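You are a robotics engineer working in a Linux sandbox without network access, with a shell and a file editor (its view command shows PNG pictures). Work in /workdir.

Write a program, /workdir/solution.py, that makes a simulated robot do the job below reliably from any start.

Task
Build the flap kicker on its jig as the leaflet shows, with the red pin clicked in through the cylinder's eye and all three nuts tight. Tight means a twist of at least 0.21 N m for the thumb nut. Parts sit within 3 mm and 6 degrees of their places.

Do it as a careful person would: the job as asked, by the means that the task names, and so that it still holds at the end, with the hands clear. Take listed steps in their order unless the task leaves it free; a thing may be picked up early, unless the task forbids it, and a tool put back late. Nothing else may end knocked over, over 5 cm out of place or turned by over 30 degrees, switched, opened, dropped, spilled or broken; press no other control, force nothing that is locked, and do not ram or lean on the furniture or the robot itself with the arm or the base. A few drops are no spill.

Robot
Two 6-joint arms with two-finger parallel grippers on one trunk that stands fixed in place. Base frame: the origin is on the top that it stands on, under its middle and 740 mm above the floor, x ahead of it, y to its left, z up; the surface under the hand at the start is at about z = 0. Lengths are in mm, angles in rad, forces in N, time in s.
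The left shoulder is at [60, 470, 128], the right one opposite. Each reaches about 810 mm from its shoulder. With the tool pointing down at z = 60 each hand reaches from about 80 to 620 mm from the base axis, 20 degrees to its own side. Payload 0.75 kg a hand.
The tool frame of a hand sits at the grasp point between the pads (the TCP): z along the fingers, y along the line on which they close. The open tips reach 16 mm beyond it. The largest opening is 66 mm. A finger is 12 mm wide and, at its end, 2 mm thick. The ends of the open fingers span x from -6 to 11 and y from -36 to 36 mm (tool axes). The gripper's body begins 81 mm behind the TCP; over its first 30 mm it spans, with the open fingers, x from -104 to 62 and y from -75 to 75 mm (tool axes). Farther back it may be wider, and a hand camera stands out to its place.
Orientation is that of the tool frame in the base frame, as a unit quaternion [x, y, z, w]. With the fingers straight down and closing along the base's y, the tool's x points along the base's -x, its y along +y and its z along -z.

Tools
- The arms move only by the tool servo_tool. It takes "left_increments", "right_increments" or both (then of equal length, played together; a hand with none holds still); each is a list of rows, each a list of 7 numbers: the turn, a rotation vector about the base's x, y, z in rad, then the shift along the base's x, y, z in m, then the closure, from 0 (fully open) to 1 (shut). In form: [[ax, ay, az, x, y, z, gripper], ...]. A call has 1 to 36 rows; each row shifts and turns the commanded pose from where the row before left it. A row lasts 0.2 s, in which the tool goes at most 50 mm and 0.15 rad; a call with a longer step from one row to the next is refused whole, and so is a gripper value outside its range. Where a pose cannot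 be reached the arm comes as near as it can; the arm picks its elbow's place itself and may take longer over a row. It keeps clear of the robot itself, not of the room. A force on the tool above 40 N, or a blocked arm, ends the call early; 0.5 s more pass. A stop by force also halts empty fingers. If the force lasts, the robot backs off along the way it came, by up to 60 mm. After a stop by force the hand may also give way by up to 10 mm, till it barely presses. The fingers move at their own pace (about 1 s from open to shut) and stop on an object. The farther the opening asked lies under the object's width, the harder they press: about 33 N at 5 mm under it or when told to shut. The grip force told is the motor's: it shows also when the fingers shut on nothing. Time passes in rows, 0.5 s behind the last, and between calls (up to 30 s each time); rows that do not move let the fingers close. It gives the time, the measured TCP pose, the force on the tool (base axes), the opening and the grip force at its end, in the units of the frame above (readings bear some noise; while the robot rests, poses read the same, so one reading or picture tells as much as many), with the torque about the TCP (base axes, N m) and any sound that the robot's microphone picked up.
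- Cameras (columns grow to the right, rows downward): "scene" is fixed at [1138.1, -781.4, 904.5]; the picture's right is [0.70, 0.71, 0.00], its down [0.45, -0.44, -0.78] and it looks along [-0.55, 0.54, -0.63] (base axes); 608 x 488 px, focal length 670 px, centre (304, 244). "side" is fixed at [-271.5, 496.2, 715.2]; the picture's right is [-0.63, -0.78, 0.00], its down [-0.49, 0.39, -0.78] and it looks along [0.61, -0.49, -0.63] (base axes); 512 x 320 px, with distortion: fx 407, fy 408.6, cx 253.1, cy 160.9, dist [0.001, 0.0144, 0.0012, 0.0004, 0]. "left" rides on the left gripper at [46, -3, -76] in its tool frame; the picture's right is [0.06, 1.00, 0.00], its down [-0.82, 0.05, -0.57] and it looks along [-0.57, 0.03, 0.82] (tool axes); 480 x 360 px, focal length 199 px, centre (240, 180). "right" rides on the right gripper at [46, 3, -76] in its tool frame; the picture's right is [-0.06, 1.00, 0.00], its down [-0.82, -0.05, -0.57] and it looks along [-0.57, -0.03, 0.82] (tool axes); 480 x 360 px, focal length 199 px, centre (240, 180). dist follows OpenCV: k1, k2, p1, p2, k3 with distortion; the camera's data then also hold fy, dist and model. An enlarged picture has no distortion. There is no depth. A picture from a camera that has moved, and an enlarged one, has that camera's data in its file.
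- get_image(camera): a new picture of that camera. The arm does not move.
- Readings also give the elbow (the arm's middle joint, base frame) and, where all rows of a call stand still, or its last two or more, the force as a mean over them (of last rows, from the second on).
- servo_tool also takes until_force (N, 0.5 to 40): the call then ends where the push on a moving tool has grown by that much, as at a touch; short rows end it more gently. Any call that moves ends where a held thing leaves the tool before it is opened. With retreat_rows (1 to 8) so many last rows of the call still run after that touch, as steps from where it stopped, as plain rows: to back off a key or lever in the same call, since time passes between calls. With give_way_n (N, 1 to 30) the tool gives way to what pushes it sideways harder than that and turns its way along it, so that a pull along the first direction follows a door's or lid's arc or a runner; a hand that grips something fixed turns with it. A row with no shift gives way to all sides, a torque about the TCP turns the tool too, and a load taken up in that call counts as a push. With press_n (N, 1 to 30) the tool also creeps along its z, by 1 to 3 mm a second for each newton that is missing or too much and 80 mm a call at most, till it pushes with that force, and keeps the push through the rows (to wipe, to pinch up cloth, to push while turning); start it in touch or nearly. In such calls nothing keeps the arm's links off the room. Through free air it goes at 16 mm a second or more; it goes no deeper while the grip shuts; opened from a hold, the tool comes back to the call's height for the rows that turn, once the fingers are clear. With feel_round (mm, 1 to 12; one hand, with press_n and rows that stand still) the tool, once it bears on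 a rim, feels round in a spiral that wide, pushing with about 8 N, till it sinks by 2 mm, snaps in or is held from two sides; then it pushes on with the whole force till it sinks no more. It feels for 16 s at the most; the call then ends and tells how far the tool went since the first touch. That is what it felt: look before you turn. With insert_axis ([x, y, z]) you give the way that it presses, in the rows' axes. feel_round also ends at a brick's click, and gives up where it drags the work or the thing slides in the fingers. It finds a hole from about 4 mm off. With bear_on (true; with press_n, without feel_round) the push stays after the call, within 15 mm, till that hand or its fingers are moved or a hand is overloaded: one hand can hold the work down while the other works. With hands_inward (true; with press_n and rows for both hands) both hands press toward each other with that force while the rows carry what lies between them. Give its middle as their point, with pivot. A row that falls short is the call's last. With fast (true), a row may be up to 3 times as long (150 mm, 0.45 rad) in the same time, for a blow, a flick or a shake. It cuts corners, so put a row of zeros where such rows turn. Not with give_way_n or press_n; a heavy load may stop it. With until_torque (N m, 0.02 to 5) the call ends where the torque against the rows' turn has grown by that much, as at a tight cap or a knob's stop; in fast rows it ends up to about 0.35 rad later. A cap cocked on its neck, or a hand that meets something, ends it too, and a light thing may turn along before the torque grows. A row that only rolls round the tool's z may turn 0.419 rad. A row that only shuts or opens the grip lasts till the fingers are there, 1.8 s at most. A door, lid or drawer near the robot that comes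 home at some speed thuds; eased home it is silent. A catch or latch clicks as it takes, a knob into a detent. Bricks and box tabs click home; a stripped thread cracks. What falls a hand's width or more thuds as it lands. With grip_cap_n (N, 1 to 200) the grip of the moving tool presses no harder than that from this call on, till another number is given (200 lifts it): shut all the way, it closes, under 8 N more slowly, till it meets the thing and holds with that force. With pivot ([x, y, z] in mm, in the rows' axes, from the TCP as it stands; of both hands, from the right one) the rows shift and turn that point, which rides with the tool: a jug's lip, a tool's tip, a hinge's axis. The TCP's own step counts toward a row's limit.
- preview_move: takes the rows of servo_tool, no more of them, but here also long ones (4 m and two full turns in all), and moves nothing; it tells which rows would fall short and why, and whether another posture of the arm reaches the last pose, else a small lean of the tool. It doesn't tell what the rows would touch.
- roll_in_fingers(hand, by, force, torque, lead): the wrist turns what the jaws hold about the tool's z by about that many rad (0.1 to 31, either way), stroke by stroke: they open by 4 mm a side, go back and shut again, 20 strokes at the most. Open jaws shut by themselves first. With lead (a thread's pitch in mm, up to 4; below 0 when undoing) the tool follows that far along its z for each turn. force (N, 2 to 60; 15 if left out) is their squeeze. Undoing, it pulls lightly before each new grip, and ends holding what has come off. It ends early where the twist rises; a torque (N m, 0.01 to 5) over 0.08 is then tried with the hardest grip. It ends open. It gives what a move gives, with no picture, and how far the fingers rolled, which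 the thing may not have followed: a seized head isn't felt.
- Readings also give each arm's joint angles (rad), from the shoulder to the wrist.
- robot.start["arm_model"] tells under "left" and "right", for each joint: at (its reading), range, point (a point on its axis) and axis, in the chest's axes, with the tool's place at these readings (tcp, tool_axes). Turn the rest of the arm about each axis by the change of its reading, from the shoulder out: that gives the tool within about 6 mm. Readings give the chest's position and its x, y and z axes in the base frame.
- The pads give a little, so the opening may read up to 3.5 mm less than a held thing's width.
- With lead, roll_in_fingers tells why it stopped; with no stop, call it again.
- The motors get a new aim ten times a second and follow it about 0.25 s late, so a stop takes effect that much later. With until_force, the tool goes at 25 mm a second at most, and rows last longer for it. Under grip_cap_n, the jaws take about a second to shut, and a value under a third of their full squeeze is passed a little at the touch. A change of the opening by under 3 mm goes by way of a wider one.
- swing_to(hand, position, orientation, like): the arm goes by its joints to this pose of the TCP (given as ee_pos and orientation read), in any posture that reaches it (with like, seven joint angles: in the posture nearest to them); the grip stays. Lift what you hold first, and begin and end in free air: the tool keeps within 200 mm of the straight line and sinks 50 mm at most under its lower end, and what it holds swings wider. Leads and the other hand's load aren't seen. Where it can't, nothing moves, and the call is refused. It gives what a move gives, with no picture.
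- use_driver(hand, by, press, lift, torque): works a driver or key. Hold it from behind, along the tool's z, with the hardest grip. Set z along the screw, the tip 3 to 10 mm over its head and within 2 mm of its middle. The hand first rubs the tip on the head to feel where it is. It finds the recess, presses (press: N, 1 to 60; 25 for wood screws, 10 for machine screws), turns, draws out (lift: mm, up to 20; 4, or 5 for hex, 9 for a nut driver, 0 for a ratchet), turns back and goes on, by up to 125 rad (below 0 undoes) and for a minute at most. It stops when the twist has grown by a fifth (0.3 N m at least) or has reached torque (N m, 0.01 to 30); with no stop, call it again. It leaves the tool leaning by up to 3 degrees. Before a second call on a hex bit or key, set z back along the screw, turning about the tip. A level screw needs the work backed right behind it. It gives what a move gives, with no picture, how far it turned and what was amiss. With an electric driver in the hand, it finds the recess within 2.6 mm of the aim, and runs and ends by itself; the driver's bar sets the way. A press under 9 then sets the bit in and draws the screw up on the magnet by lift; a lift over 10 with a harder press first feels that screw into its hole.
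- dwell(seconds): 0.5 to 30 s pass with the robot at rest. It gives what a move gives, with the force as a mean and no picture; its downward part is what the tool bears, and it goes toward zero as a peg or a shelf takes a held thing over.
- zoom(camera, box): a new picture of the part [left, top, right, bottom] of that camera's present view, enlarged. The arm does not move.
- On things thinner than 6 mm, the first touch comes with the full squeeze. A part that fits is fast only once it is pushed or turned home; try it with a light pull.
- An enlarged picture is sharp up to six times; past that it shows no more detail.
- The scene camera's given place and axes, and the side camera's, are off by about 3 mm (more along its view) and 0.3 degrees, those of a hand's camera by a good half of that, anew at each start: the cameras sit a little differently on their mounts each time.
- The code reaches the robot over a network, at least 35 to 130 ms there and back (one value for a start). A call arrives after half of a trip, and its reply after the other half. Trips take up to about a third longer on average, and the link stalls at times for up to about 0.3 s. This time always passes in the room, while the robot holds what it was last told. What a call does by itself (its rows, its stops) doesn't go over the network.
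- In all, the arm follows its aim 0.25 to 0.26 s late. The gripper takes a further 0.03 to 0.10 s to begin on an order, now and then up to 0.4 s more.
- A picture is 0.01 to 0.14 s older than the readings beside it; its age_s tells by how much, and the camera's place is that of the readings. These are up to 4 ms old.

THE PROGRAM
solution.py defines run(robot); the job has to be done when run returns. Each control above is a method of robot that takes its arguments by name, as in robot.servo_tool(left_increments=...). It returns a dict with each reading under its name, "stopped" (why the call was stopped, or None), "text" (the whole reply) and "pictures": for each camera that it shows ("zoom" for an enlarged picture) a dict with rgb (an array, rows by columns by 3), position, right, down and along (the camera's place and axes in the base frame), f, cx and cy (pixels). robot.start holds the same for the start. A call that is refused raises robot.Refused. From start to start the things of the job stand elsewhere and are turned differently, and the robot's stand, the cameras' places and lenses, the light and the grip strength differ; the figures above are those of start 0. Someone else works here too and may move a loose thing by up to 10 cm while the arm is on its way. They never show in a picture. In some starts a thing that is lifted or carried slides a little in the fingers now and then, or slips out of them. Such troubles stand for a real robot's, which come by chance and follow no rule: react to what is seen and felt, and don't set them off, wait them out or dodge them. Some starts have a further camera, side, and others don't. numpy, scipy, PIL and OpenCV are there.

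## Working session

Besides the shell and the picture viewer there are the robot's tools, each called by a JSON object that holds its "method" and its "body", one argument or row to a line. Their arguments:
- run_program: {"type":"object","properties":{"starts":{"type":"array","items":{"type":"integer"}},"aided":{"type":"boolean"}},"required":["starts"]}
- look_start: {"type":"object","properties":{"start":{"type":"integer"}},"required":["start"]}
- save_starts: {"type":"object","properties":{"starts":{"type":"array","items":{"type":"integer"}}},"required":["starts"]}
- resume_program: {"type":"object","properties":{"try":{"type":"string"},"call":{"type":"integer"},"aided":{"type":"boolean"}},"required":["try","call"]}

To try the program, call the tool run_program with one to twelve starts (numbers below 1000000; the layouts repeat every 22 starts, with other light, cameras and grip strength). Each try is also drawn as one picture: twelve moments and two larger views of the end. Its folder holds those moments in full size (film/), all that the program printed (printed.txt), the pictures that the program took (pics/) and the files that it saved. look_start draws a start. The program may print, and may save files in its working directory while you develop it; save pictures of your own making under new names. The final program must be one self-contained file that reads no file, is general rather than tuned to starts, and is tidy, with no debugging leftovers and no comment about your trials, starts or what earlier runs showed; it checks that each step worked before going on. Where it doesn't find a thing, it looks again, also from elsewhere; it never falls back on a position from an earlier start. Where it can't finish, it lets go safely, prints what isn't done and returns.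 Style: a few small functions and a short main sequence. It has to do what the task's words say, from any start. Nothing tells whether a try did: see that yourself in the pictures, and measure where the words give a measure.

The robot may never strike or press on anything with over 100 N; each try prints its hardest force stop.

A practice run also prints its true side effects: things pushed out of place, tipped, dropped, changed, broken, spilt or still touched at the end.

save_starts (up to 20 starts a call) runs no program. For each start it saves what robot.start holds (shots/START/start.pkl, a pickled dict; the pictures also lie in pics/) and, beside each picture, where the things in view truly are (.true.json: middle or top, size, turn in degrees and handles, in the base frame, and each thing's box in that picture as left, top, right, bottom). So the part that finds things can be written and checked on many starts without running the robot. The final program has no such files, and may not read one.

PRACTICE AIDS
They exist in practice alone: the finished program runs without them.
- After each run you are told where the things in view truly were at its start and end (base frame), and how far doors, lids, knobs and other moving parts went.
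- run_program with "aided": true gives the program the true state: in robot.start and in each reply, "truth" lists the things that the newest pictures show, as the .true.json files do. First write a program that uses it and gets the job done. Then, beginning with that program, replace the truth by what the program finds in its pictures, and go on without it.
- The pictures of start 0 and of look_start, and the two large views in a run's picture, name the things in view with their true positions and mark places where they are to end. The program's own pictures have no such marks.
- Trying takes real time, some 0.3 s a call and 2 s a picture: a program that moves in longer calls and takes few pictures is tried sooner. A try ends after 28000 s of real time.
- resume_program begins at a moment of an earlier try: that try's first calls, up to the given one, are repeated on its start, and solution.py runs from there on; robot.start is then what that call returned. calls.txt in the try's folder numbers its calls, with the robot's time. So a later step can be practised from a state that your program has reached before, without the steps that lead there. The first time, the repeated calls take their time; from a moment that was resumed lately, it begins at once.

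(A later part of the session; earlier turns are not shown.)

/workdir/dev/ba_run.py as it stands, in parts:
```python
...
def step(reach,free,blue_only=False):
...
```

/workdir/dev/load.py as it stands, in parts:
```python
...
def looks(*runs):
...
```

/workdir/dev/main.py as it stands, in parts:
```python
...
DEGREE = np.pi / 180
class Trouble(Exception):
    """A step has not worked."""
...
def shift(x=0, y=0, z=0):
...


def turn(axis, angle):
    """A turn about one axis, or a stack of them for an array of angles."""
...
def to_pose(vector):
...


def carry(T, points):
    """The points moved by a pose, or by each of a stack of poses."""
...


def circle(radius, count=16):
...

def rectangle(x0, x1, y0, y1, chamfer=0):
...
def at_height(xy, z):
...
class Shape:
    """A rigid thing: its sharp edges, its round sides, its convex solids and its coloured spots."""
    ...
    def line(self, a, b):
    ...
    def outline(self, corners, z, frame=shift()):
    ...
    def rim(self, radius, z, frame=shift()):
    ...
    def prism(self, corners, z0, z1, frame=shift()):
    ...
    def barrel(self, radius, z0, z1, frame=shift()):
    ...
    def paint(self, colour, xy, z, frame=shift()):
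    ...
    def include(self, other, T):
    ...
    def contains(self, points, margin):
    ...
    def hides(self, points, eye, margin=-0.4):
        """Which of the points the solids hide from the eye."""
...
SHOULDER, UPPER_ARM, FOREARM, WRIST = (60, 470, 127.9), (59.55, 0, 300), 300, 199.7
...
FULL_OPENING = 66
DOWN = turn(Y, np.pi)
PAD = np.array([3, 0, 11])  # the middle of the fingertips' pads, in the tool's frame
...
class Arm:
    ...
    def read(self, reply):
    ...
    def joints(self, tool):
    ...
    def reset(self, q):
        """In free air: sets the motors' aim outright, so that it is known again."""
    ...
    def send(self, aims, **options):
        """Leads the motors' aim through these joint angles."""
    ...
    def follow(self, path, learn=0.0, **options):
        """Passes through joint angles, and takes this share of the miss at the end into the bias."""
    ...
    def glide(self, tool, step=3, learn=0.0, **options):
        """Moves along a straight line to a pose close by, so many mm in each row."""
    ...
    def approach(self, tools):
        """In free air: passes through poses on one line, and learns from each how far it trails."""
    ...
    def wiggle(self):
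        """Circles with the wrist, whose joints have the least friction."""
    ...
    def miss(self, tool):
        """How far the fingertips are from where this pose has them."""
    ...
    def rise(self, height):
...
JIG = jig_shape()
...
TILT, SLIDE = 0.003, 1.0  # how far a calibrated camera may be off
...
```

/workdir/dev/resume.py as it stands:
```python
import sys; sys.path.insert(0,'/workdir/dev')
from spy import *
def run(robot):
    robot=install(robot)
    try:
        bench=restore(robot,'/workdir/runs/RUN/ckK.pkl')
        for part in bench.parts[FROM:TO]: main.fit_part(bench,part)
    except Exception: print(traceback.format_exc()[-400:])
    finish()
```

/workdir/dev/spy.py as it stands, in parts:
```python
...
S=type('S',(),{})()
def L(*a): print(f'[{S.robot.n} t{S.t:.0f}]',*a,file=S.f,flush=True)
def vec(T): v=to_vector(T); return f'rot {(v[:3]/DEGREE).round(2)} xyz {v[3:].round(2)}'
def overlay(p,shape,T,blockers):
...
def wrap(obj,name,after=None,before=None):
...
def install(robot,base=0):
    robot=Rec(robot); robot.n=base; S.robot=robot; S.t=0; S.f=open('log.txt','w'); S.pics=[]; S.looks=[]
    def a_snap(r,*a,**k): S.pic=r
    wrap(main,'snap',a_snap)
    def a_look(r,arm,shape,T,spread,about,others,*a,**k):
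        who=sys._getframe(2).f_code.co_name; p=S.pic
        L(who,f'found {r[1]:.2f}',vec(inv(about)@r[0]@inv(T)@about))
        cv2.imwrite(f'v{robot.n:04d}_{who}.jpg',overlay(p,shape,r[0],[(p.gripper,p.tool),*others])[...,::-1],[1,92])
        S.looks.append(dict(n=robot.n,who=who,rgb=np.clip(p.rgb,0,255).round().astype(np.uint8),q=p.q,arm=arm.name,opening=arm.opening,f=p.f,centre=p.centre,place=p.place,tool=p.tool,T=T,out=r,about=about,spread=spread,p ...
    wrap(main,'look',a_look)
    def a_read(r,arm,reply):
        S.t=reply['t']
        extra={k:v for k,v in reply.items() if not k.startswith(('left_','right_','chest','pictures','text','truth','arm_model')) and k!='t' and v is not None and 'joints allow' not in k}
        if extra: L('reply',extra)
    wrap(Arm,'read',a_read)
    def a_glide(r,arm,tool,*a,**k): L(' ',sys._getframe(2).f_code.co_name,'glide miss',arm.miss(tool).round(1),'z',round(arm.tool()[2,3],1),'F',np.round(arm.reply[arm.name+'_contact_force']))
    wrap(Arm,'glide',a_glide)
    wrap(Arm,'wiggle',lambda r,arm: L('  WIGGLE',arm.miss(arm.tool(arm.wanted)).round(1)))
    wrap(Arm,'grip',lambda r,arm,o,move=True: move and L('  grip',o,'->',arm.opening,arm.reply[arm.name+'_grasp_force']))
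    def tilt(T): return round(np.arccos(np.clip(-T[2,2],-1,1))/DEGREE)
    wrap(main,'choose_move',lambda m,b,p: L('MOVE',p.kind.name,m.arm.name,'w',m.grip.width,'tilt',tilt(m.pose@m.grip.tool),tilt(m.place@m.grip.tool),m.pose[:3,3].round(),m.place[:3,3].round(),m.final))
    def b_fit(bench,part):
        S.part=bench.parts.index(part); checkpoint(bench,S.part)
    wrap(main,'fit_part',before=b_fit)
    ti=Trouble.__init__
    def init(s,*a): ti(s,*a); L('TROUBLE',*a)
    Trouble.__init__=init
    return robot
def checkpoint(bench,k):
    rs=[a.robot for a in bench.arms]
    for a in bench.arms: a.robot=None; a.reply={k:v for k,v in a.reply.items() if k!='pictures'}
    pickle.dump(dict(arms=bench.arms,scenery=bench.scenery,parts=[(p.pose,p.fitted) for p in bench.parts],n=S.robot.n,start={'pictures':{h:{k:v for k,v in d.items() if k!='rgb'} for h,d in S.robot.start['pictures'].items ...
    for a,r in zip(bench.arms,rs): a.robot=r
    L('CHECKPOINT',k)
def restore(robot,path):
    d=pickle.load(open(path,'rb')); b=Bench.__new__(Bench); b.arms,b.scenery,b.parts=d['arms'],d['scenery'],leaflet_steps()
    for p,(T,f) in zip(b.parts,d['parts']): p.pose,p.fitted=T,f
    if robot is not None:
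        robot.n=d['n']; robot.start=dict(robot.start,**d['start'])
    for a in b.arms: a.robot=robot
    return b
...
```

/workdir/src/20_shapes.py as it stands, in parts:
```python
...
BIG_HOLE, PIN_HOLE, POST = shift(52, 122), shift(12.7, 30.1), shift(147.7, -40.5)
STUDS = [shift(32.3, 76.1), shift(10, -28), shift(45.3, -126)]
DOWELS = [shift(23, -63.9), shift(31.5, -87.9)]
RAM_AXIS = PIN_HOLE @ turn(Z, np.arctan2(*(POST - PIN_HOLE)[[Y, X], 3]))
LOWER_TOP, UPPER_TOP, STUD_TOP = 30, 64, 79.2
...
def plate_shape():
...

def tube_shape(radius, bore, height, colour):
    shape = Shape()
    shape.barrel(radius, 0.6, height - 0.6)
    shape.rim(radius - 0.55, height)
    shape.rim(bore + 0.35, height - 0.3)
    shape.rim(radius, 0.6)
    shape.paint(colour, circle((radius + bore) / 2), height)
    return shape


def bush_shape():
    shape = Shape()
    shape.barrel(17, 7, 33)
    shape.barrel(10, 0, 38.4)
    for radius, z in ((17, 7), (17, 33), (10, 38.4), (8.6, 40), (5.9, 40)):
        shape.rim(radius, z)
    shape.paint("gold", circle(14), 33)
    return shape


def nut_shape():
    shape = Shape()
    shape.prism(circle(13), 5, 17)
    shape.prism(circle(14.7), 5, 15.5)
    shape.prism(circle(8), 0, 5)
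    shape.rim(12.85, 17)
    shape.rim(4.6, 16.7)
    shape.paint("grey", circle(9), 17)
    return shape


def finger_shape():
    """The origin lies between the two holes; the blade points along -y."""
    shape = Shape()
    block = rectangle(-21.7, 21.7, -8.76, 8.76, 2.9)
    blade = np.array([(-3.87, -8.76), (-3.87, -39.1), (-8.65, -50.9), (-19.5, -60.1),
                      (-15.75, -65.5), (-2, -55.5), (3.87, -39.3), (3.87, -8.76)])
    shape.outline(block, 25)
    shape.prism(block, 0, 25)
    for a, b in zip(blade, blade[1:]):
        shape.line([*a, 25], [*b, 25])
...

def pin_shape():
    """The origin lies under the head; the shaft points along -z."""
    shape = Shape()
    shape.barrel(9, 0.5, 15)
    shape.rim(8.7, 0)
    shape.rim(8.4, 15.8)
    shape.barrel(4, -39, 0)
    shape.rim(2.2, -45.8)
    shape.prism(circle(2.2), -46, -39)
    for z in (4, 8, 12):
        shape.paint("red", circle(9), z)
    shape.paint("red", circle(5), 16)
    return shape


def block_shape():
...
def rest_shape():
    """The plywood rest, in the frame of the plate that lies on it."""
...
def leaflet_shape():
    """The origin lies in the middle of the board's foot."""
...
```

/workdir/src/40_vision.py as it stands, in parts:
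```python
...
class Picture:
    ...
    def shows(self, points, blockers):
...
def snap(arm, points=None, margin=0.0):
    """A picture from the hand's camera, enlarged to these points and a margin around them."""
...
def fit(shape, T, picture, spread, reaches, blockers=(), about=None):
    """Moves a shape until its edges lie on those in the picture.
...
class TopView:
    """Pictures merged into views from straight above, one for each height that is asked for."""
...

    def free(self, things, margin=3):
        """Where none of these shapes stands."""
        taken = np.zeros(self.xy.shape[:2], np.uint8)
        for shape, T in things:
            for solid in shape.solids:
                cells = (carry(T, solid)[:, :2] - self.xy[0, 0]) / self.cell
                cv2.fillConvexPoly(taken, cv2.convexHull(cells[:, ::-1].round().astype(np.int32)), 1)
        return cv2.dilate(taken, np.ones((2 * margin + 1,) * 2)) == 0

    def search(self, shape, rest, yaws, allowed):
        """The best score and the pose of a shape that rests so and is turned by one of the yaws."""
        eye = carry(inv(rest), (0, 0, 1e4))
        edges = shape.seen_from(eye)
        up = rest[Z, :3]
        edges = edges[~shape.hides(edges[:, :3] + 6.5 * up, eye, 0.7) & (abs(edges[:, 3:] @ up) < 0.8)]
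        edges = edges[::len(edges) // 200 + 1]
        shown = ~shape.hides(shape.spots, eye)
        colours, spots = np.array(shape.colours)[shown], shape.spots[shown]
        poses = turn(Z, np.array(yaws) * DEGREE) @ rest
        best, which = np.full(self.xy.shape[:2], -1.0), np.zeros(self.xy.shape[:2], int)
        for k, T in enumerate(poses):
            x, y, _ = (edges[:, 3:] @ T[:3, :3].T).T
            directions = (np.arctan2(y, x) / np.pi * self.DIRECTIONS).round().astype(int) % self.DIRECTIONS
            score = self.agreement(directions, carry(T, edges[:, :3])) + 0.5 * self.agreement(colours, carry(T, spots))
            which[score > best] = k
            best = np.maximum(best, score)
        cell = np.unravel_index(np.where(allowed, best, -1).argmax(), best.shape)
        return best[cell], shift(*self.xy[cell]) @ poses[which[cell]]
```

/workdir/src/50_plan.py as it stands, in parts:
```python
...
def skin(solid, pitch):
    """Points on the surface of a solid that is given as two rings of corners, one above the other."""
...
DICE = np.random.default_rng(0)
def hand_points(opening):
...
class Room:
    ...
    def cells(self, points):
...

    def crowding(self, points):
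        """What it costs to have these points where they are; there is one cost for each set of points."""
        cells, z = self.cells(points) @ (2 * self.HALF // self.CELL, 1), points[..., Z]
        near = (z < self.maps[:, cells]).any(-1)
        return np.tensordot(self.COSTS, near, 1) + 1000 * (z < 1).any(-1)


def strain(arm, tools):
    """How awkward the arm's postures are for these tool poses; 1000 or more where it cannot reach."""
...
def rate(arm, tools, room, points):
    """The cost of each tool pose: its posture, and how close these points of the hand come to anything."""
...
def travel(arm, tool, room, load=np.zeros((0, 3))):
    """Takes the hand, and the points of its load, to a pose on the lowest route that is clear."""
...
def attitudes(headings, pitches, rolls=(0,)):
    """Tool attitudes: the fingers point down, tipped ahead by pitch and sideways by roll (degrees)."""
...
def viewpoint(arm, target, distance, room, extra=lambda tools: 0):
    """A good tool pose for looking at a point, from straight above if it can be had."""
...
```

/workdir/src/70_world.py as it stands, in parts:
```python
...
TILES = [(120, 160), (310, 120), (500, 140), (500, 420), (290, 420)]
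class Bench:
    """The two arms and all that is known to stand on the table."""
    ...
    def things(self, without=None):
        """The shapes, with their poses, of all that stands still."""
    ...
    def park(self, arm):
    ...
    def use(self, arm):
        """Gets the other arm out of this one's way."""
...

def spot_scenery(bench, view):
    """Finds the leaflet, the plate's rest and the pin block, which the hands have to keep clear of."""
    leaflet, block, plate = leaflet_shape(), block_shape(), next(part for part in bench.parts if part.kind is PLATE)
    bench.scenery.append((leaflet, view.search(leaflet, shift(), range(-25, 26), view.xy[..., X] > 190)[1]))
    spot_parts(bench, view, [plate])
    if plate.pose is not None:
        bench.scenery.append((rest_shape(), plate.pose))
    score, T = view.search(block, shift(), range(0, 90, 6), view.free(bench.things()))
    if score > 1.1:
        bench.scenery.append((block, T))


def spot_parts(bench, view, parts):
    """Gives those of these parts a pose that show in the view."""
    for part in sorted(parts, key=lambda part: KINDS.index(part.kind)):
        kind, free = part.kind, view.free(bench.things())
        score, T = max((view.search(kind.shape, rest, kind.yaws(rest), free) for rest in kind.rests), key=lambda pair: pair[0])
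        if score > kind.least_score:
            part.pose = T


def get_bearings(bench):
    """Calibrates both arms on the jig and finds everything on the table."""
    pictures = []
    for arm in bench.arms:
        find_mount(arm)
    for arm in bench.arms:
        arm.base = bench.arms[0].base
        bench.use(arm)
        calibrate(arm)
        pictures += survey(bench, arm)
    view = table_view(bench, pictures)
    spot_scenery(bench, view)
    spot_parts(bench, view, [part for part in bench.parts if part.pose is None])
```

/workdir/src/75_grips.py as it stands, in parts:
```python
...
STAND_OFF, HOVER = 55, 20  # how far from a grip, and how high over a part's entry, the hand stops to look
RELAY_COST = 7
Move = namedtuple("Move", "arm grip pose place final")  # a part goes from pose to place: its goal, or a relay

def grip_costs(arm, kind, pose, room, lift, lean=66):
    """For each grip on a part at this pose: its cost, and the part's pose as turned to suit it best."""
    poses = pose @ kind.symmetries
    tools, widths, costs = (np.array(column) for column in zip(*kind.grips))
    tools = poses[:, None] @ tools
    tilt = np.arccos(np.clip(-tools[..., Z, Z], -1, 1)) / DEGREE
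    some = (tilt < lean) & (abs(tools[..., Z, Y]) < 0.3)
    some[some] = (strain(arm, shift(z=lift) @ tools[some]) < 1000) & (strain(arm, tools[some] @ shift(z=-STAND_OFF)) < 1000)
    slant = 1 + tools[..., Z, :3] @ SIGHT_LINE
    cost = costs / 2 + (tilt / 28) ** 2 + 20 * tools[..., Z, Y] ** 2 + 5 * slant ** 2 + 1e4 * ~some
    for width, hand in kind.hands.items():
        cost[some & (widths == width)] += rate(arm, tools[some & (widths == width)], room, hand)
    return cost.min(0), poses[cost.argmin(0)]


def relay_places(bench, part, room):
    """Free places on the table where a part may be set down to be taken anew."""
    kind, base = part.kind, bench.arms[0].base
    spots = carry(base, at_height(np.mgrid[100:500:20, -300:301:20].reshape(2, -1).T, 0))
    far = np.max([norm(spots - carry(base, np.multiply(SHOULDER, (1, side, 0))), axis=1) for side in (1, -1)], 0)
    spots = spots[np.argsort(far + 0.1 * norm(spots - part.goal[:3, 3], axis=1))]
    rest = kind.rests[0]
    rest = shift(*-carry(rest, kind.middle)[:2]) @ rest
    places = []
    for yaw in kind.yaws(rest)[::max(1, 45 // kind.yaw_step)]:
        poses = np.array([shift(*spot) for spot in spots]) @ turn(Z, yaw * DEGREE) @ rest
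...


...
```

View /tmp/m.png

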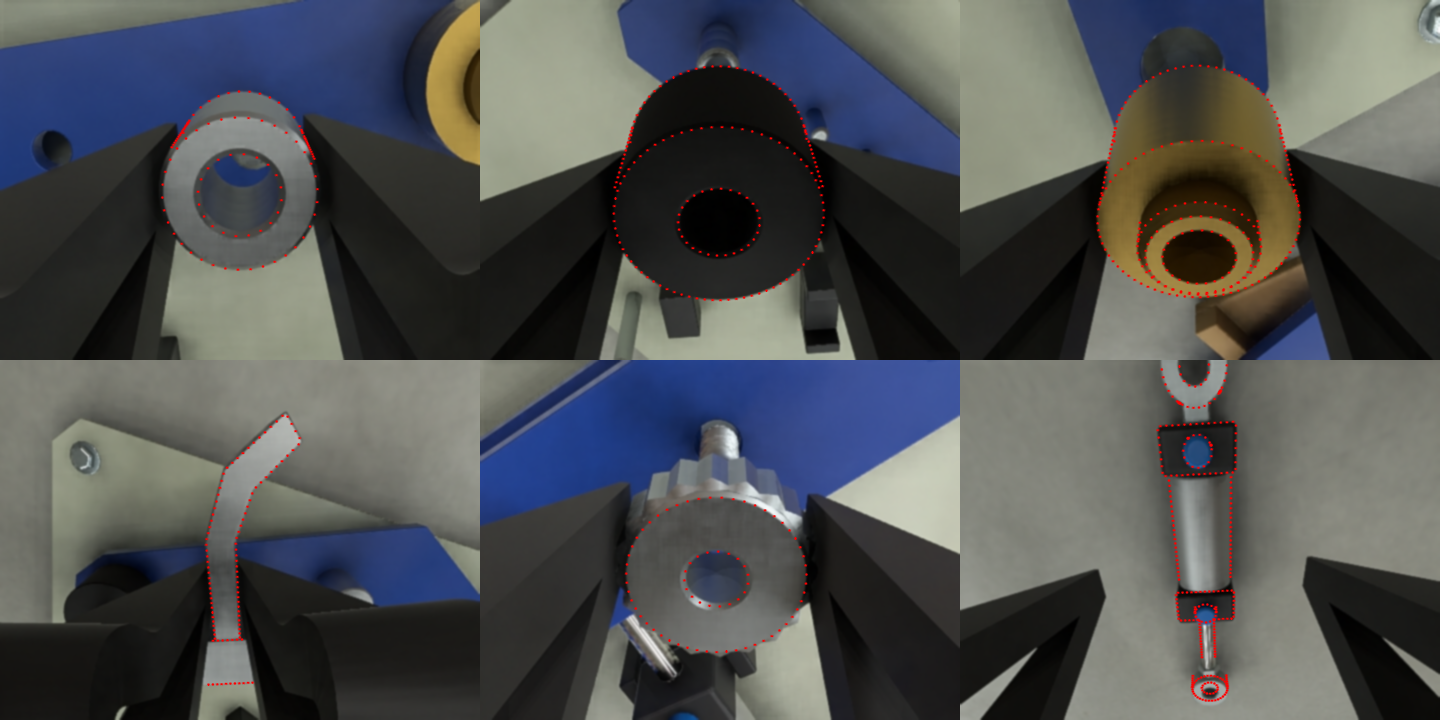

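```bash
cd /workdir; python3 - <<'E'
p='src/20_shapes.py'; s=open(p).read()
a=s.index("def tube_shape"); b=s.index("def pin_shape")
s=s[:a]+'''def tube_shape(radius, bore, height, colour):
    shape = Shape()
    shape.barrel(radius, 0, height)
    for z in (0.2, height - 0.2):
        shape.rim(0.97 * radius, z)
        shape.rim(bore + 0.35, z)
    for z in (0, height):
        shape.paint(colour, circle((radius + bore) / 2), z)
    for z in (0.25 * height, 0.75 * height):
        shape.paint(colour, circle(radius), z)
    return shape


def bush_shape():
    shape = Shape()
    shape.barrel(17, 7, 33)
    shape.barrel(10, 1.6, 38.4)
    shape.prism(circle(8.6), 0, 40)
    for side in (1, -1):
        for radius, z in ((17, 13), (10, 18.4), (8.6, 20), (5.9, 20)):
            shape.rim(radius, 20 + side * z)
        shape.paint("gold", circle(14), 20 + side * 13)
        shape.paint("gold", circle(17), 20 + side * 7)
    return shape


def nut_shape():
    shape = Shape()
    shape.prism(circle(13), 5, 17)
    shape.prism(circle(14.7), 5, 15.5)
    shape.prism(circle(8), 0, 5)
    shape.rim(13.05, 17)
    shape.rim(4.6, 16.7)
    shape.paint("grey", circle(9), 17)
    return shape


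def finger_shape():
    """The origin lies between the two holes; the blade points along -y."""
    shape = Shape()
    block = rectangle(-21.7, 21.7, -8.76, 8.76, 2.9)
    blade = np.array([(-3.87, -8.76), (-3.87, -39.1), (-8.65, -50.9), (-19.5, -60.1),
                      (-15.75, -65.5), (-2, -55.5), (3.87, -39.3), (3.87, -8.76)])
    shape.prism(block, 0, 25)
    for k in range(3):
        shape.prism(blade[[k, k + 1, 6 - k, 7 - k]], 0, 25)
    for z in (0, 25):
        shape.outline(block, z)
        for a, b in zip(blade, blade[1:]):
            shape.line([*a, z], [*b, z])
        for x in (-12.7, 12.7):
            shape.rim(3.6, z, shift(x))
        shape.paint("grey", np.c_[np.zeros(8), np.linspace(4, -36, 8)], z)
    for x, y in (*block, *blade[3:5]):
        shape.line((x, y, 0), (x, y, 25))
    for x in (-3.87, 3.87):
        shape.paint("grey", np.c_[np.full(4, x), np.linspace(-14, -36, 4)], 12.5)
    shape.paint("grey", np.c_[np.linspace(-15, 15, 4), np.full(4, -8.76)], 12.5)
    return shape


def cylinder_shape():
    """The origin lies under the rod's eye; the rear eye lies along +x."""
    shape = Shape(2)
    for eye in (shift(), shift(152.5)):
        shape.barrel(11, 8, 20, eye)
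        for radius, z in ((11, 20), (5, 19.6), (11, 8)):
            shape.rim(radius, z, eye)
    for block in (shift(64), shift(129)):
        shape.prism(rectangle(-8, 8, -14, 14), 0, 28, block)
        shape.outline(rectangle(-7.8, 7.8, -13.7, 13.7), 27.7, block)
        shape.outline(rectangle(-7.8, 7.8, -13.7, 13.7), 0.3, block)
        for x, y in rectangle(-7.8, 7.8, -13.7, 13.7):
            shape.line(*carry(block, [(x, y, 0), (x, y, 28)]))
        shape.barrel(5, 28, 34.5, block)
        shape.rim(4.9, 34.5, block)
        shape.paint("blue", circle(2, 8), 35, block)
        shape.paint("blue", circle(5, 8), 32, block)
        shape.paint("dark", rectangle(-4, 4, -10, 10), 28, block)
        shape.paint("dark", rectangle(-4, 4, -14, 14), 14, block)
    lengthwise = shift(z=14) @ turn(Y, np.pi / 2)
    shape.barrel(13, 72, 121, lengthwise)
    shape.barrel(4, 20, 56, lengthwise)
    return shape


'''+s[b:]
open(p,'w').write(s)

p='src/40_vision.py'; s=open(p).read()
a=s.index("    def free(self, things"); b=s.index("    def search(")
s=s[:a]+s[b:]
s=s.replace("shown = ~shape.hides(shape.spots, eye)","shown = ~shape.hides(shape.spots + 1.5 * up, eye, 0.5)")
open(p,'w').write(s)

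p='src/50_plan.py'; s=open(p).read()
s=s.replace('''    def crowding(self, points):
''','''    def heights(self, xy):
        """How high things stand at these places."""
        return np.maximum(self.maps[1, self.cells(xy) @ (2 * self.HALF // self.CELL, 1)] - self.MARGINS[1], 0)

    def crowding(self, points):
''')
open(p,'w').write(s)
E
cat > src/65_parts.py <<'E'
# ---------------------------------------------------------------- the parts

Grip = namedtuple("Grip", "tool width cost")  # the tool's pose in the part's frame, and the width it closes on
SHALLOW = PAD + (0, 0, 2.5)


def opening_for(width):
    return min(FULL_OPENING, width + 14)


def grips_on(middle, width, across=(0,), rolls=(0,), pad=PAD, cost=0.0):
    """The fingers close on the point middle, along the part's y axis once that is turned by across."""
    return [Grip(shift(*middle) @ turn(Z, heading * DEGREE) @ turn(X, roll * DEGREE) @ turn(Y, pitch * DEGREE)
                 @ DOWN @ shift(*np.negative(pad)), width, cost)
            for heading in across for roll in rolls for pitch in range(-180, 180, 5)]


class Kind:
    """A kind of part: how it is recognised, how it may be gripped, and how it may rest.

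    A rest is given by the direction in the part that points down; the first is the one it comes in.
    Stages are the rests in which a hand may set it down.
    """

    def __init__(self, name, shape, least_score, grips, rests=((0, 0, -1),), stages=(), round=False, flips=False):
        self.name, self.shape, self.least_score, self.round = name, shape, least_score, round
        self.skin = np.vstack([skin(solid, 8) for solid in shape.solids])
        self.middle = shape.spots.mean(0)
        self.radius = norm(self.skin - self.middle, axis=1).max()
        self.rests = [self.resting(down) for down in rests]
        self.stages = [self.resting(down) for down in (rests[0], *stages)]
        self.symmetries = turn(Z, np.arange(0, 360, 15 if round else 360) * DEGREE)
        if flips:
            self.symmetries = np.r_[self.symmetries, self.symmetries @ shift(*2 * self.middle) @ turn(X, np.pi)]
        self.hands = {grip.width: hand_points(opening_for(grip.width)) for grip in grips[::72]}
        self.grips = [grip for grip in grips if not shape.contains(carry(grip.tool, self.hands[grip.width]), 2).any()]

    def resting(self, down):
        T = to_pose([*Rotation.align_vectors([(0, 0, -1)], [down])[0].as_rotvec(), 0, 0, 0])
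        return shift(*-carry(T, self.middle)[:2], -carry(T, self.skin)[:, Z].min()) @ T

    def yaws(self, rest):
        """The turns, in degrees, that can be told apart in this rest."""
        return [0] if self.round and abs(rest[Z, Z]) > 0.9 else range(0, 360, int(np.clip(320 / self.radius, 2, 12)))


UPRIGHT, LYING, UPSIDE_DOWN = (0, 0, -1), (1, 0, 0), (0, 0, 1)
PLATE = Kind("top plate", plate_shape(), 1.0,
             grips_on((0, 0, 4.5), 57, (90, 270)) + grips_on((0, 0, 5), 57, (90, 270), pad=SHALLOW, cost=4))
CYLINDER = Kind("cylinder", cylinder_shape(), 0.92,
                grips_on((96, 0, 14), 26, (0, 180), (-15, -8, 0, 8, 15))
                + grips_on((96, 0, 14), 26, (0, 180), (-60, 60), SHALLOW, 4),
                [UPRIGHT, (0, 1, 0), (0, -1, 0)], [(0, 0.5, -0.87), (0, -0.5, -0.87)])
BUSH = Kind("bush", bush_shape(), 0.95, grips_on((0, 0, 22), 34), [UPRIGHT, LYING], round=True, flips=True)
FINGER = Kind("flap finger", finger_shape(), 1.05,
              grips_on((0, -24, 13), 7.7, (90, 270)) + grips_on((0, 0, 15), 43.4, (90, 270), cost=1)
              + grips_on((14.5, 0, 15), 17.5, (0, 180), cost=2) + grips_on((-14.5, 0, 15), 17.5, (0, 180), cost=2),
              [UPRIGHT, (0, 1, 0), (0.9, -0.43, 0), (-1, -0.04, 0), UPSIDE_DOWN], [(0, 1, 0)])
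PIN = Kind("pin", pin_shape(), 0.75, grips_on((0, 0, 10), 18), [(1, 0, -0.13)], round=True)
ROLLER = Kind("roller", tube_shape(18, 6.5, 25, "dark"), 1.0, grips_on((0, 0, 13), 36), [UPRIGHT, LYING], round=True, flips=True)
NUT = Kind("nut", nut_shape(), 1.15, grips_on((0, 0, 10.5), 29.4) + grips_on((0, 0, 8.5), 29.4, pad=SHALLOW, cost=4),
           [UPRIGHT, LYING, UPSIDE_DOWN], [LYING], round=True)
SLEEVE = Kind("sleeve", tube_shape(9.5, 4.5, 26, "grey"), 1.05, grips_on((0, 0, 14), 19), [UPRIGHT, LYING], round=True, flips=True)
KINDS = [PLATE, CYLINDER, BUSH, FINGER, PIN, ROLLER, NUT, SLEEVE]
FINGER_PLACE = (DOWELS[0] + DOWELS[1]) / 2 @ turn(Z, np.arctan2(*(DOWELS[1] - DOWELS[0])[[Y, X], 3]))


class Part:
    """One part and where it is. Its goal is as far as it slides in; entry is how far above that it first touches."""

    def __init__(self, kind, place, height, entry):
        self.kind, self.goal, self.entry = kind, place @ shift(z=height), entry
        self.pose, self.last_seen, self.fitted, self.done = None, None, False, False


THREAD, DETENT = 7.5, 20  # how far above its seat a nut meets the thread, and the pin its detent


def leaflet_steps():
    """The parts in the leaflet's order."""
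    return [Part(BUSH, BIG_HOLE, 23, 7),
            *(Part(SLEEVE, stud, LOWER_TOP, STUD_TOP - LOWER_TOP) for stud in STUDS[:2]),
            Part(ROLLER, STUDS[2], LOWER_TOP, STUD_TOP - LOWER_TOP),
            Part(FINGER, FINGER_PLACE, LOWER_TOP, 15.7),
            Part(CYLINDER, RAM_AXIS, 29, 15),
            Part(PLATE, shift(), UPPER_TOP - 8, STUD_TOP - UPPER_TOP + 8),
            Part(PIN, PIN_HOLE, UPPER_TOP + DETENT, 46 - DETENT),
            *(Part(NUT, stud, UPPER_TOP + THREAD, STUD_TOP - UPPER_TOP - THREAD) for stud in STUDS)]


E
python3 - <<'E'
p='/workdir/src/70_world.py'; s=open(p).read()
a=s.index("def spot_scenery"); b=s.index("def get_bearings")
s=s[:a]+'''def spot_scenery(bench, view):
    """Finds the leaflet, the plate's rest and the pin block, which the hands have to keep clear of."""
    leaflet, block, plate = leaflet_shape(), block_shape(), next(part for part in bench.parts if part.kind is PLATE)
    bench.scenery.append((leaflet, view.search(leaflet, shift(), range(-25, 26), view.xy[..., X] > 190)[1]))
    spot_parts(bench, view, [plate], REST_TOP)
    if plate.pose is not None:
        bench.scenery.append((rest_shape(), plate.pose))
    score, T = view.search(block, shift(), range(0, 90, 6), bench.room().heights(view.xy) == 0)
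    if score > 1.1:
        bench.scenery.append((block, T))


def spot_parts(bench, view, parts, height=0):
    """Gives those of these parts a pose that show in the view, resting the way they come."""
    for part in sorted(parts, key=lambda part: KINDS.index(part.kind)):
        kind, rest = part.kind, shift(z=height) @ part.kind.rests[0]
        score, T = view.search(kind.shape, rest, kind.yaws(rest), bench.room().heights(view.xy) == 0)
        if score > kind.least_score:
            part.pose = T


'''+s[b:]
s=s.replace("TILES =","REST_TOP = 18\nTILES =")
open(p,'w').write(s)

p='/workdir/src/75_grips.py'; s=open(p).read()
s=s.replace("def grip_costs(arm, kind, pose, room, lift, lean=66):","def grip_costs(arm, kind, pose, room, lift):").replace("(tilt < lean) & (abs(tools[..., Z, Y]) < 0.3)","(tilt < 66) & (abs(tools[..., Z, Y]) < 0.55)")
a=s.index("def relay_places")
s=s[:a]+'''def relay_places(bench, part, rest, room):
    """Free places on the table where a part may be set down in this rest, to be taken anew."""
    kind, base = part.kind, bench.arms[0].base
    spots = carry(base, at_height(np.mgrid[100:500:20, -300:301:20].reshape(2, -1).T, 0))
    far = np.max([norm(spots - carry(base, np.multiply(SHOULDER, (1, side, 0))), axis=1) for side in (1, -1)], 0)
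    spots = spots[np.argsort(far + 0.1 * norm(spots - part.goal[:3, 3], axis=1))]
    spots = np.array([shift(x, y) for x, y, _ in [carry(part.pose, kind.middle), *spots]])
    places, yaws = [], range(0, 360, 45) if len(kind.yaws(rest)) > 1 else [0]
    for yaw in yaws:
        poses = spots @ turn(Z, yaw * DEGREE) @ rest
        poses = poses[room.crowding(carry(poses, kind.skin) + (0, 0, 2)) < 0.5]
        for _ in range(4 if len(yaws) > 1 else 12):
            if len(poses):
                places.append(poses[0])
                poses = poses[norm(poses[:, :2, 3] - poses[0, :2, 3], axis=1) > 45]
    return places


def choose_move(bench, part):
    """The cheapest way to bring a part to its goal, or nearer to that."""
    kind, room, options = part.kind, bench.room(without=part), []
    takes = [grip_costs(arm, kind, part.pose, room, 40) for arm in bench.arms]
    fits = [grip_costs(arm, kind, part.goal, room, part.entry + HOVER) for arm in bench.arms]

    def consider(puts, extra, final):
        for arm, (take, poses), (put, places) in zip(bench.arms, takes, puts):
            best = (take + put).argmin()
            cost = take[best] + put[best] + extra + 0.5 * arm.parked
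            options.append((cost, Move(arm, kind.grips[best], poses[best], places[best], final)))

    consider(fits, 0, True)
    for rank, rest in enumerate(kind.stages):
        if min(cost for cost, _ in options) < RELAY_COST + 2 + 40 * rank:
            break
        for place in relay_places(bench, part, rest, room):
            there = [grip_costs(arm, kind, place, room, 40) for arm in bench.arms]
            onward = min(50, *((again[0] + fit[0]).min() for again, fit in zip(there, fits)))
            consider(there, RELAY_COST + onward + 10 * rank, False)
    cost, move = min(options, key=lambda option: option[0])
    if cost >= 1000:
        raise Trouble(f"no hand can bring the {kind.name} to its place")
    return move


'''
open(p,'w').write(s)
E
cat > src/78_look.py <<'E'
# ---------------------------------------------------------------- looking closely

def refine(picture, shape, T, spread, about, others, tries=()):
    """Fits a shape near this pose; gives its pose and the share of its edges that were found.

    The fit also starts from two poses aside in each of the directions named by tries.
    """
    steps = [np.zeros(6)] + [sign * np.diag(spread)[k] for k in tries for sign in (1, -1)]
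    fits = [fit(shape, about @ to_pose(step) @ inv(about) @ T, picture, spread, (3, 2.5, 2, 1.2, 0.7, 0.5),
                [(picture.gripper, picture.tool), *others], about)[:2] for step in steps]
    return fits[np.argmax([found - 0.02 * step.any() for (_, found), step in zip(fits, steps)])]


def snap_part(arm, kind, pose):
    return snap(arm, carry(pose, kind.skin), 12)


def see_loose(bench, arm, part, pose):
    """Where a part lies that should be near this pose, and the share of its edges that were found."""
    kind, picture, others = part.kind, snap_part(arm, part.kind, pose), bench.things(part)
    about, yaw = shift(*carry(pose, kind.middle)), 5 / kind.radius if len(kind.yaws(pose)) > 1 else 0.003
    pose, found = refine(picture, kind.shape, pose, (0.003, 0.003, yaw, 4, 4, 0.8), about, others, (2, 3, 4))
    if found < 0.65:
        tipped, more = refine(picture, kind.shape, pose, (0.12, 0.12, yaw, 4, 4, 5), about, others, range(6))
        if more > found + 0.15:
            return tipped, more
    return pose, found


def see_held(arm, part, held):
    """The part's pose in the tool's frame, which may have changed from held."""
    tool, shape = arm.tool(), part.kind.shape
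    picture, about = snap_part(arm, part.kind, tool @ held), tool @ shift(*PAD)
    pose, found = refine(picture, shape, tool @ held, (0.015, 0.07, 0.015, 2, 0.3, 2), about, [], (1, 3, 5))
    if found < 0.65:
        slid, more = refine(picture, shape, pose, (0.05, 0.2, 0.05, 6, 0.5, 6), about, [], (1, 3, 5))
        pose, found = (slid, more) if more > found + 0.1 else (pose, found)
    if found < 0.4:
        raise Trouble(f"the {part.kind.name} is not in the fingers as it should be")
    return inv(tool) @ pose


def see_assembly(bench, arm, place, others=(), reach=70):
    """The pose at which the jig and the parts on it show from here; it tells the arm's remaining error."""
    shape = Shape()
    for other, T in [(JIG, shift())] + [(part.kind.shape, part.pose) for part in bench.parts if part.fitted]:
        shape.include(other, T)
    picture = snap(arm, carry(place, at_height(circle(reach), 0)), 12)
    pose, found = refine(picture, shape, shift(), [TILT] * 3 + [1.2] * 3, place, others)
    return pose if found > 0.3 else shift()


def see_seated(bench, arm, part, pose):
    """Looks whether a part sits at this pose in the assembly; if not, notes where it is, as far as that shows."""
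    kind, picture, about = part.kind, snap_part(arm, part.kind, pose), shift(*carry(pose, part.kind.middle))
    spread = (0.02, 0.02, 0.01, 0.8, 0.8, 3)
    seen, found = refine(picture, kind.shape, pose, spread, about, bench.things(part), (5,))
    seated = found > 0.4 and norm(carry(seen, kind.skin) - carry(pose, kind.skin), axis=1).max() < 4
    part.pose = pose if seated else seen if found > 0.55 else None
    return seated


def find_in(bench, arm, part, picture, reach):
    """Seeks a part in every rest, on the table or on what stands there, around the middle of a picture."""
    kind, middle = part.kind, carry(picture.place, (0, 0, 0))
    sight = picture.place[:3, :3] @ (*(picture.size / 2 - picture.centre) / picture.f, 1)
    middle = (middle - sight * middle[Z] / sight[Z])[:2]
    view = TopView([picture], middle - reach - kind.radius, middle + reach + kind.radius)
    heights, near = bench.room(part).heights(view.xy), norm(view.xy - middle, axis=-1) < reach
    guesses = [view.search(kind.shape, shift(z=level) @ rest, kind.yaws(rest), near & (abs(heights - level) < 3))
               for level in (0, 12, REST_TOP, REST_TOP + 8, LOWER_TOP, UPPER_TOP) for rest in kind.rests
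               if np.sum(near & (abs(heights - level) < 3)) > 200]
    guesses = sorted(guesses, key=lambda guess: -guess[0])[:4]
    seen = [see_loose(bench, arm, part, T) for score, T in guesses if score > 0.6 * kind.least_score]
    pose, found = max(seen, key=lambda pair: pair[1], default=(None, 0))
    return pose if found > 0.5 else None


def search(bench, part):
    """Looks for a part from above: first around the place where it was last, then all over the table."""
    base = bench.arms[0].base
    places = [carry(base, (x, y * side, 0)) for side in (1, -1) for x, y in TILES + [(100, 300)]]
    if part.last_seen is not None:
        places = [part.last_seen * (1, 1, 0)] + sorted(places, key=lambda place: norm(place - part.last_seen))
    for place in places:
        place = place + (*DICE.normal(0, 15, 2), 0)
        arm = bench.arms[int(carry(inv(base), place)[Y] > 0)]
        bench.use(arm)
        arm.grip(FULL_OPENING, move=False)
        travel(arm, viewpoint(arm, place, 400, bench.room()), bench.room())
        part.pose = find_in(bench, arm, part, snap(arm, place + at_height(circle(170), 0)), 180)
        if part.pose is not None:
            return
    raise Trouble(f"the {part.kind.name} is not to be found")


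E
cat > src/80_handling.py <<'E'
# ---------------------------------------------------------------- handling

def above(T, *heights):
    return [shift(z=height) @ T for height in heights]


def holds(arm, grip):
    return arm.closure == 1 and -4.5 < arm.opening - grip.width < 2.5


def pick(bench, part, move):
    """Takes a part up; gives its pose in the tool's frame."""
    arm, grip = move.arm, move.grip
    bench.use(arm)
    arm.grip(FULL_OPENING, move=False)
    travel(arm, move.pose @ grip.tool @ shift(z=-STAND_OFF), bench.room())
    pose, found = see_loose(bench, arm, part, move.pose)
    if found < 0.45:
        raise Trouble(f"the {part.kind.name} is not where it was")
    tool = pose @ grip.tool
    arm.grip(opening_for(grip.width), move=False)
    arm.approach([tool @ shift(z=-gap) for gap in (24, 9, 0)])
    x, _, z = carry(inv(arm.tool()) @ tool, PAD) - PAD
    arm.grip(0)
    if not holds(arm, grip):
        raise Trouble(f"the fingers did not close on the {part.kind.name}")
    part.pose = None
    lift_clear(arm, part)
    if not holds(arm, grip):
        raise Trouble(f"the {part.kind.name} slipped out")
    return shift(x, 0, z) @ inv(grip.tool)


def lift_clear(arm, part):
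    """Lifts a held part straight up, off the table or out of its place."""
    top = carry(part.goal, part.kind.middle) + (0, 0, part.entry + HOVER)
    off = top - carry(arm.tool(), PAD)
    arm.rise(max(35, off[Z]) if norm(off[:2]) < 40 else 35)


def lower(arm, seat, height):
    """Lowers the hand from a height toward a pose, wiggling where it is held up; gives the height that is left."""
    while height > -3:
        height = max(height - 6, -3.5)
        arm.glide(shift(z=height) @ seat)
        left = arm.miss(seat)[Z]
        if left > max(height + 4, 2.5):
            height = left - 4.5
            arm.glide(shift(z=height) @ seat)
            arm.wiggle()
            if arm.miss(seat)[Z] > left - 1.5:
                break
    return arm.miss(seat)[Z]


def release(arm):
    """Opens the fingers and backs away."""
    arm.grip(min(FULL_OPENING, arm.opening + 12))
    arm.wanted = arm.q
    arm.glide(arm.tool() @ shift(z=-STAND_OFF), 10, learn=0.4)
    arm.grip(FULL_OPENING)


def set_down(bench, part, move, held):
    """Sets a held part down on the table."""
    arm = move.arm
    travel(arm, shift(z=25) @ move.place @ inv(held), bench.room(), carry(held, part.kind.skin))
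    seat = move.place @ inv(see_held(arm, part, held))
    arm.approach(above(seat, 14, 6))
    arm.glide(shift(z=-2.5) @ seat)
    release(arm)
    if any(norm(rest[Z, :3] - move.place[Z, :3]) < 0.1 for rest in part.kind.rests) or part.kind.round:
        part.pose = move.place


def insert(bench, part, move, held):
    """Brings a held part over its goal, lowers it in, lets go and looks whether it sits there."""
    arm, kind = move.arm, part.kind
    travel(arm, shift(z=part.entry + HOVER) @ move.place @ inv(held), bench.room(), carry(held, kind.skin))
    for _ in range(5):
        held = see_held(arm, part, held)
        place = see_assembly(bench, arm, move.place, [(kind.shape, arm.tool() @ held)], max(70, kind.radius)) @ move.place
        seat = place @ inv(held)
        if rate(arm, seat[None], bench.room(), hand_points(arm.opening))[0] >= 1000:
            raise Trouble(f"the {kind.name} has slid too far in the fingers")
        arm.approach(above(seat, part.entry + 13, part.entry + 8, part.entry + 3.5))
        if lower(arm, seat, part.entry + 1) < (6 if kind is PIN else 2.5):
            release(arm)
            part.fitted = see_seated(bench, arm, part, place)
            part.pose = part.goal if part.fitted else part.pose
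            return
        arm.glide(shift(z=part.entry + HOVER) @ seat, 5)
    raise Trouble(f"the {kind.name} does not go in")


def recover(bench, part, move):
    """After a mishap: puts back what the hand still holds, or else just gets the hand clear."""
    arm = move.arm
    part.pose = None
    if arm.closure == 1 and arm.opening > 3:
        lift_clear(arm, part)
    if arm.closure == 1 and arm.opening > 3:
        tool = move.pose @ move.grip.tool
        travel(arm, shift(z=30) @ tool, bench.room(), carry(inv(move.grip.tool), part.kind.skin))
        for height in range(24, -4, -3):
            arm.glide(shift(z=height) @ tool, learn=0.4 * (height > 15))
            if arm.miss(tool)[Z] > height + 3.5:
                break
    part.last_seen = arm.tool()[:3, 3]
    arm.grip(min(FULL_OPENING, arm.opening + 12))
    arm.rise(50)
    arm.reset(arm.q)


def fit_part(bench, part):
    """Brings a part to its goal, in as many moves as that takes."""
    for _ in range(12):
        if part.pose is None:
            search(bench, part)
        move = choose_move(bench, part)
        try:
            (insert if move.final else set_down)(bench, part, move, pick(bench, part, move))
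            part.last_seen = move.place[:3, 3]
        except Trouble as trouble:
            print(f"{trouble}: trying again")
            recover(bench, part, move)
        if part.fitted:
            return
    raise Trouble(f"the {part.kind.name} could not be fitted")


E
cat > src/85_fasten.py <<'E'
# ---------------------------------------------------------------- fastening

TWIST_RANGE = 2.85
TIGHT_READING = 0.21 + 0.13  # N m: the twist that counts as tight, plus the friction in the wrist


def come_over(bench, part, tip, opening, lean):
    """Brings a hand over a fitted part, pointing down; gives the arm and its pose with the fingertips' end at tip."""
    tools = tip @ attitudes(range(0, 360, 15), lean) @ shift(-3.4 * (opening == 0), 0, -16.4)
    room = bench.room(part)
    costs = [rate(arm, shift(z=3) @ tools, room, hand_points(opening)) + strain(arm, shift(z=STAND_OFF) @ tools)
             + 20 * (1 + tools[:, Z, Z]) + 0.3 * abs(arm.joints(tools) - arm.q).max(1) for arm in bench.arms]
    which, k = np.unravel_index(np.argmin(costs), np.shape(costs))
    arm = bench.arms[which]
    bench.use(arm)
    arm.grip(FULL_OPENING, move=False)
    travel(arm, shift(z=STAND_OFF) @ tools[k], bench.room())
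    tool = see_assembly(bench, arm, part.pose) @ tools[k]
    arm.grip(opening)
    return arm, tool


def press_pin(bench, part):
    """Presses the pin's head down with the shut fingers until it snaps in."""
    home = shift(z=-DETENT) @ part.goal
    arm, tool = come_over(bench, part, home @ shift(z=16), 0, (0, 10))
    arm.approach(above(tool, DETENT + 20, DETENT + 11))
    clicked = False
    for height in range(DETENT + 4, -20, -4):
        arm.glide(shift(z=height) @ tool)
        clicked |= "heard" in arm.reply
        if arm.miss(tool)[Z] - height > (8 if clicked else 18):
            break
    left = arm.miss(tool)[Z]
    arm.glide(shift(z=STAND_OFF) @ tool, 10)
    arm.grip(FULL_OPENING)
    if not clicked or left > 3:
        raise Trouble("the pin has not clicked in")
    return see_seated(bench, arm, part, home)


def twist(arm, angle, step=0.4, **options):
    """Rolls the hand about its fingers to this angle of its range, clockwise from above; tells if it was stopped."""
    aims = np.tile(arm.aim, (int(abs(-arm.side * angle - arm.aim[5]) / step) + 1, 1))
    aims[:, 5] = np.linspace(arm.aim[5], -arm.side * angle, len(aims) + 1)[1:]
    try:
        arm.send(aims, **options)
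    except Trouble:
        if "torque" not in (arm.reply["stopped"] or ""):
            raise
        return True
    return False


def regrip(arm, tool, angle):
    """Opens the fingers, rolls them back to this angle, and shuts them on the nut with the hand at this pose."""
    arm.grip(40)
    twist(arm, angle)
    arm.wanted = np.r_[arm.joints(tool)[:5], -arm.side * angle]
    arm.follow([arm.wanted], learn=0.3)
    arm.grip(0)
    if not 24 < arm.opening < 32:
        raise Trouble("the fingers did not close on the nut")


def tighten(bench, part):
    """Spins a nut down in strokes of the wrist, then turns it on until the fingers slip on it."""
    home = shift(z=-THREAD) @ part.goal
    arm, tool = come_over(bench, part, home @ shift(z=4), 40, (0,))
    height = part.pose[Z, 3] - home[Z, 3]
    arm.approach(above(tool, height + 22, height + 9, height))
    for stroke in range(14):
        regrip(arm, shift(z=max(0, height - 1.1 * stroke)) @ tool, -TWIST_RANGE)
        if stroke < 2:
            arm.glide(shift(z=-2) @ arm.tool(arm.wanted))
        if twist(arm, TWIST_RANGE, until_torque=0.2):
            regrip(arm, shift(z=max(0, height - 1.1 * stroke)) @ tool, -0.8)
            readings = []
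            for angle in (-0.3, 0.1, 0.5, 0.8):
                twist(arm, angle, 0.1)
                readings.append(arm.reply[arm.name + "_ft_torque"][Z])
            print(readings)
            if max(readings) > TIGHT_READING:
                break
    else:
        raise Trouble("the nut does not come tight")
    release(arm)
    arm.reset(arm.q)
    return see_seated(bench, arm, part, home)


E
cat > src/90_run.py <<'E'
def do_step(bench, part):
    fit_part(bench, part)
    part.done = press_pin(bench, part) if part.kind is PIN else tighten(bench, part) if part.kind is NUT else True


def run(robot):
    bench = Bench(robot)
    get_bearings(bench)
    for part in bench.parts:
        do_step(bench, part)
    for arm in bench.arms:
        bench.park(arm)
    print("not done:", [part.kind.name for part in bench.parts if not part.done])
E
python3 - <<'E'
p='/workdir/dev/spy.py'; s=open(p).read()
a=s.index("    def a_snap"); b=s.index("    def a_read")
s=s[:a]+'''    def a_look(r,p,shape,T,spread,about,others,*a,**k):
        who=sys._getframe(2).f_code.co_name; arm=p.arm; S.k=getattr(S,'k',0)+1
        L(who,f'found {r[1]:.2f}',vec(inv(about)@r[0]@inv(T)@about))
        cv2.imwrite(f'v{robot.n:04d}_{who}{"2" if S.looks and S.looks[-1]["n"]==robot.n else ""}.jpg',overlay(p,shape,r[0],[(p.gripper,p.tool),*others])[...,::-1],[1,92])
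        keep(p,who,T=T,out=r,about=about,spread=spread)
    def keep(p,who,**k):
        arm=p.arm; S.looks.append(dict(n=robot.n,who=who,rgb=np.clip(p.rgb,0,255).round().astype(np.uint8),q=p.q,arm=arm.name,opening=arm.opening,f=p.f,centre=p.centre,place=p.place,tool=p.tool,part=getattr(S,'part',None),**k))
    wrap(main,'refine',a_look)
    def b_find(bench,arm,part,p,reach):
        keep(p,'find',reach=reach,things=[(q.pose) for q in bench.parts]); cv2.imwrite(f'v{robot.n:04d}_find.jpg',np.clip(p.rgb,0,255).astype(np.uint8)[...,::-1])
    wrap(main,'find_in',lambda r,*a:L('FIND',None if r is None else (r[:3,3].round(),r[2,:3].round(2))),b_find)
    wrap(main,'see_seated',lambda r,*a:L('SEATED',r))
'''+s[b:]
s=s.replace("wrap(main,'fit_part',before=b_fit)","wrap(main,'do_step',before=b_fit)").replace("parts=[(p.pose,p.fitted) for p in bench.parts]","parts=[(p.pose,p.fitted,p.done) for p in bench.parts]").replace("for p,(T,f) in zip(b.parts,d['parts']): p.pose,p.fitted=T,f","for p,(T,f,*r) in zip(b.parts,d['parts']): p.pose,p.fitted,p.done=T,f,(r or [f])[0]")
open(p,'w').write(s)
E
sed -i 's/main.fit_part/main.do_step/' dev/resume.py; dev/build.sh; cat dev/t_det2.py; export OMP_NUM_THREADS=1;  time python3 dev/t_plan.py 0 1 13 18 | sed 's/([0-4],[0-4])//g'
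```

```text
exec(open('/workdir/dev/load.py').read())
for run in sys.argv[1:]:
    arms,pics,sv=load(run); i=int(run.split('start')[1]); t0=time.time()
    b=Bench.__new__(Bench); b.arms=arms; b.parts=leaflet_steps(); b.scenery=[]
    v=table_view(b,sv); spot_scenery(b,v); spot_parts(b,v,[p for p in b.parts if p.pose is None])
    f=fake_bench(i)
    for p,q in zip(b.parts,f.parts):
        if p.kind in (PLATE,CYLINDER,FINGER,PIN): print(p.kind.name,to_vector(inv(q.pose)@p.pose)*[57,57,57,1,1,1],np.arctan2(*p.pose[[1,0],2])*57.3,np.arctan2(*q.pose[[1,0],2])*57.3)
    print(time.time()-t0)
0: bus R10 sle R5 sle R0 rol R0 fin w8R0 cyl R0 pla L0 pin L28>55 nut L20 nut L10 nut L35  4 s
1: bus R0 sle R5 sle R5 rol R5 fin w8R0 cyl R0 pla L10 pin L43>40 nut L25 nut R0 nut L5R0  5 s
13: bus R10 sle R5 sle R0 rol R5 fin w18R10(6,2) cyl R8 pla L0 pin R23>60 nut L15 nut L10 nut R25  4 s
18: bus R0 sle R0 sle R0 rol R0 fin w8R5 cyl R5 pla R15 pin L43>40 nut L10 nut L35 nut L0R0  5 s
real	0m19.404s
user	0m18.338s
sys	0m1.058s
```

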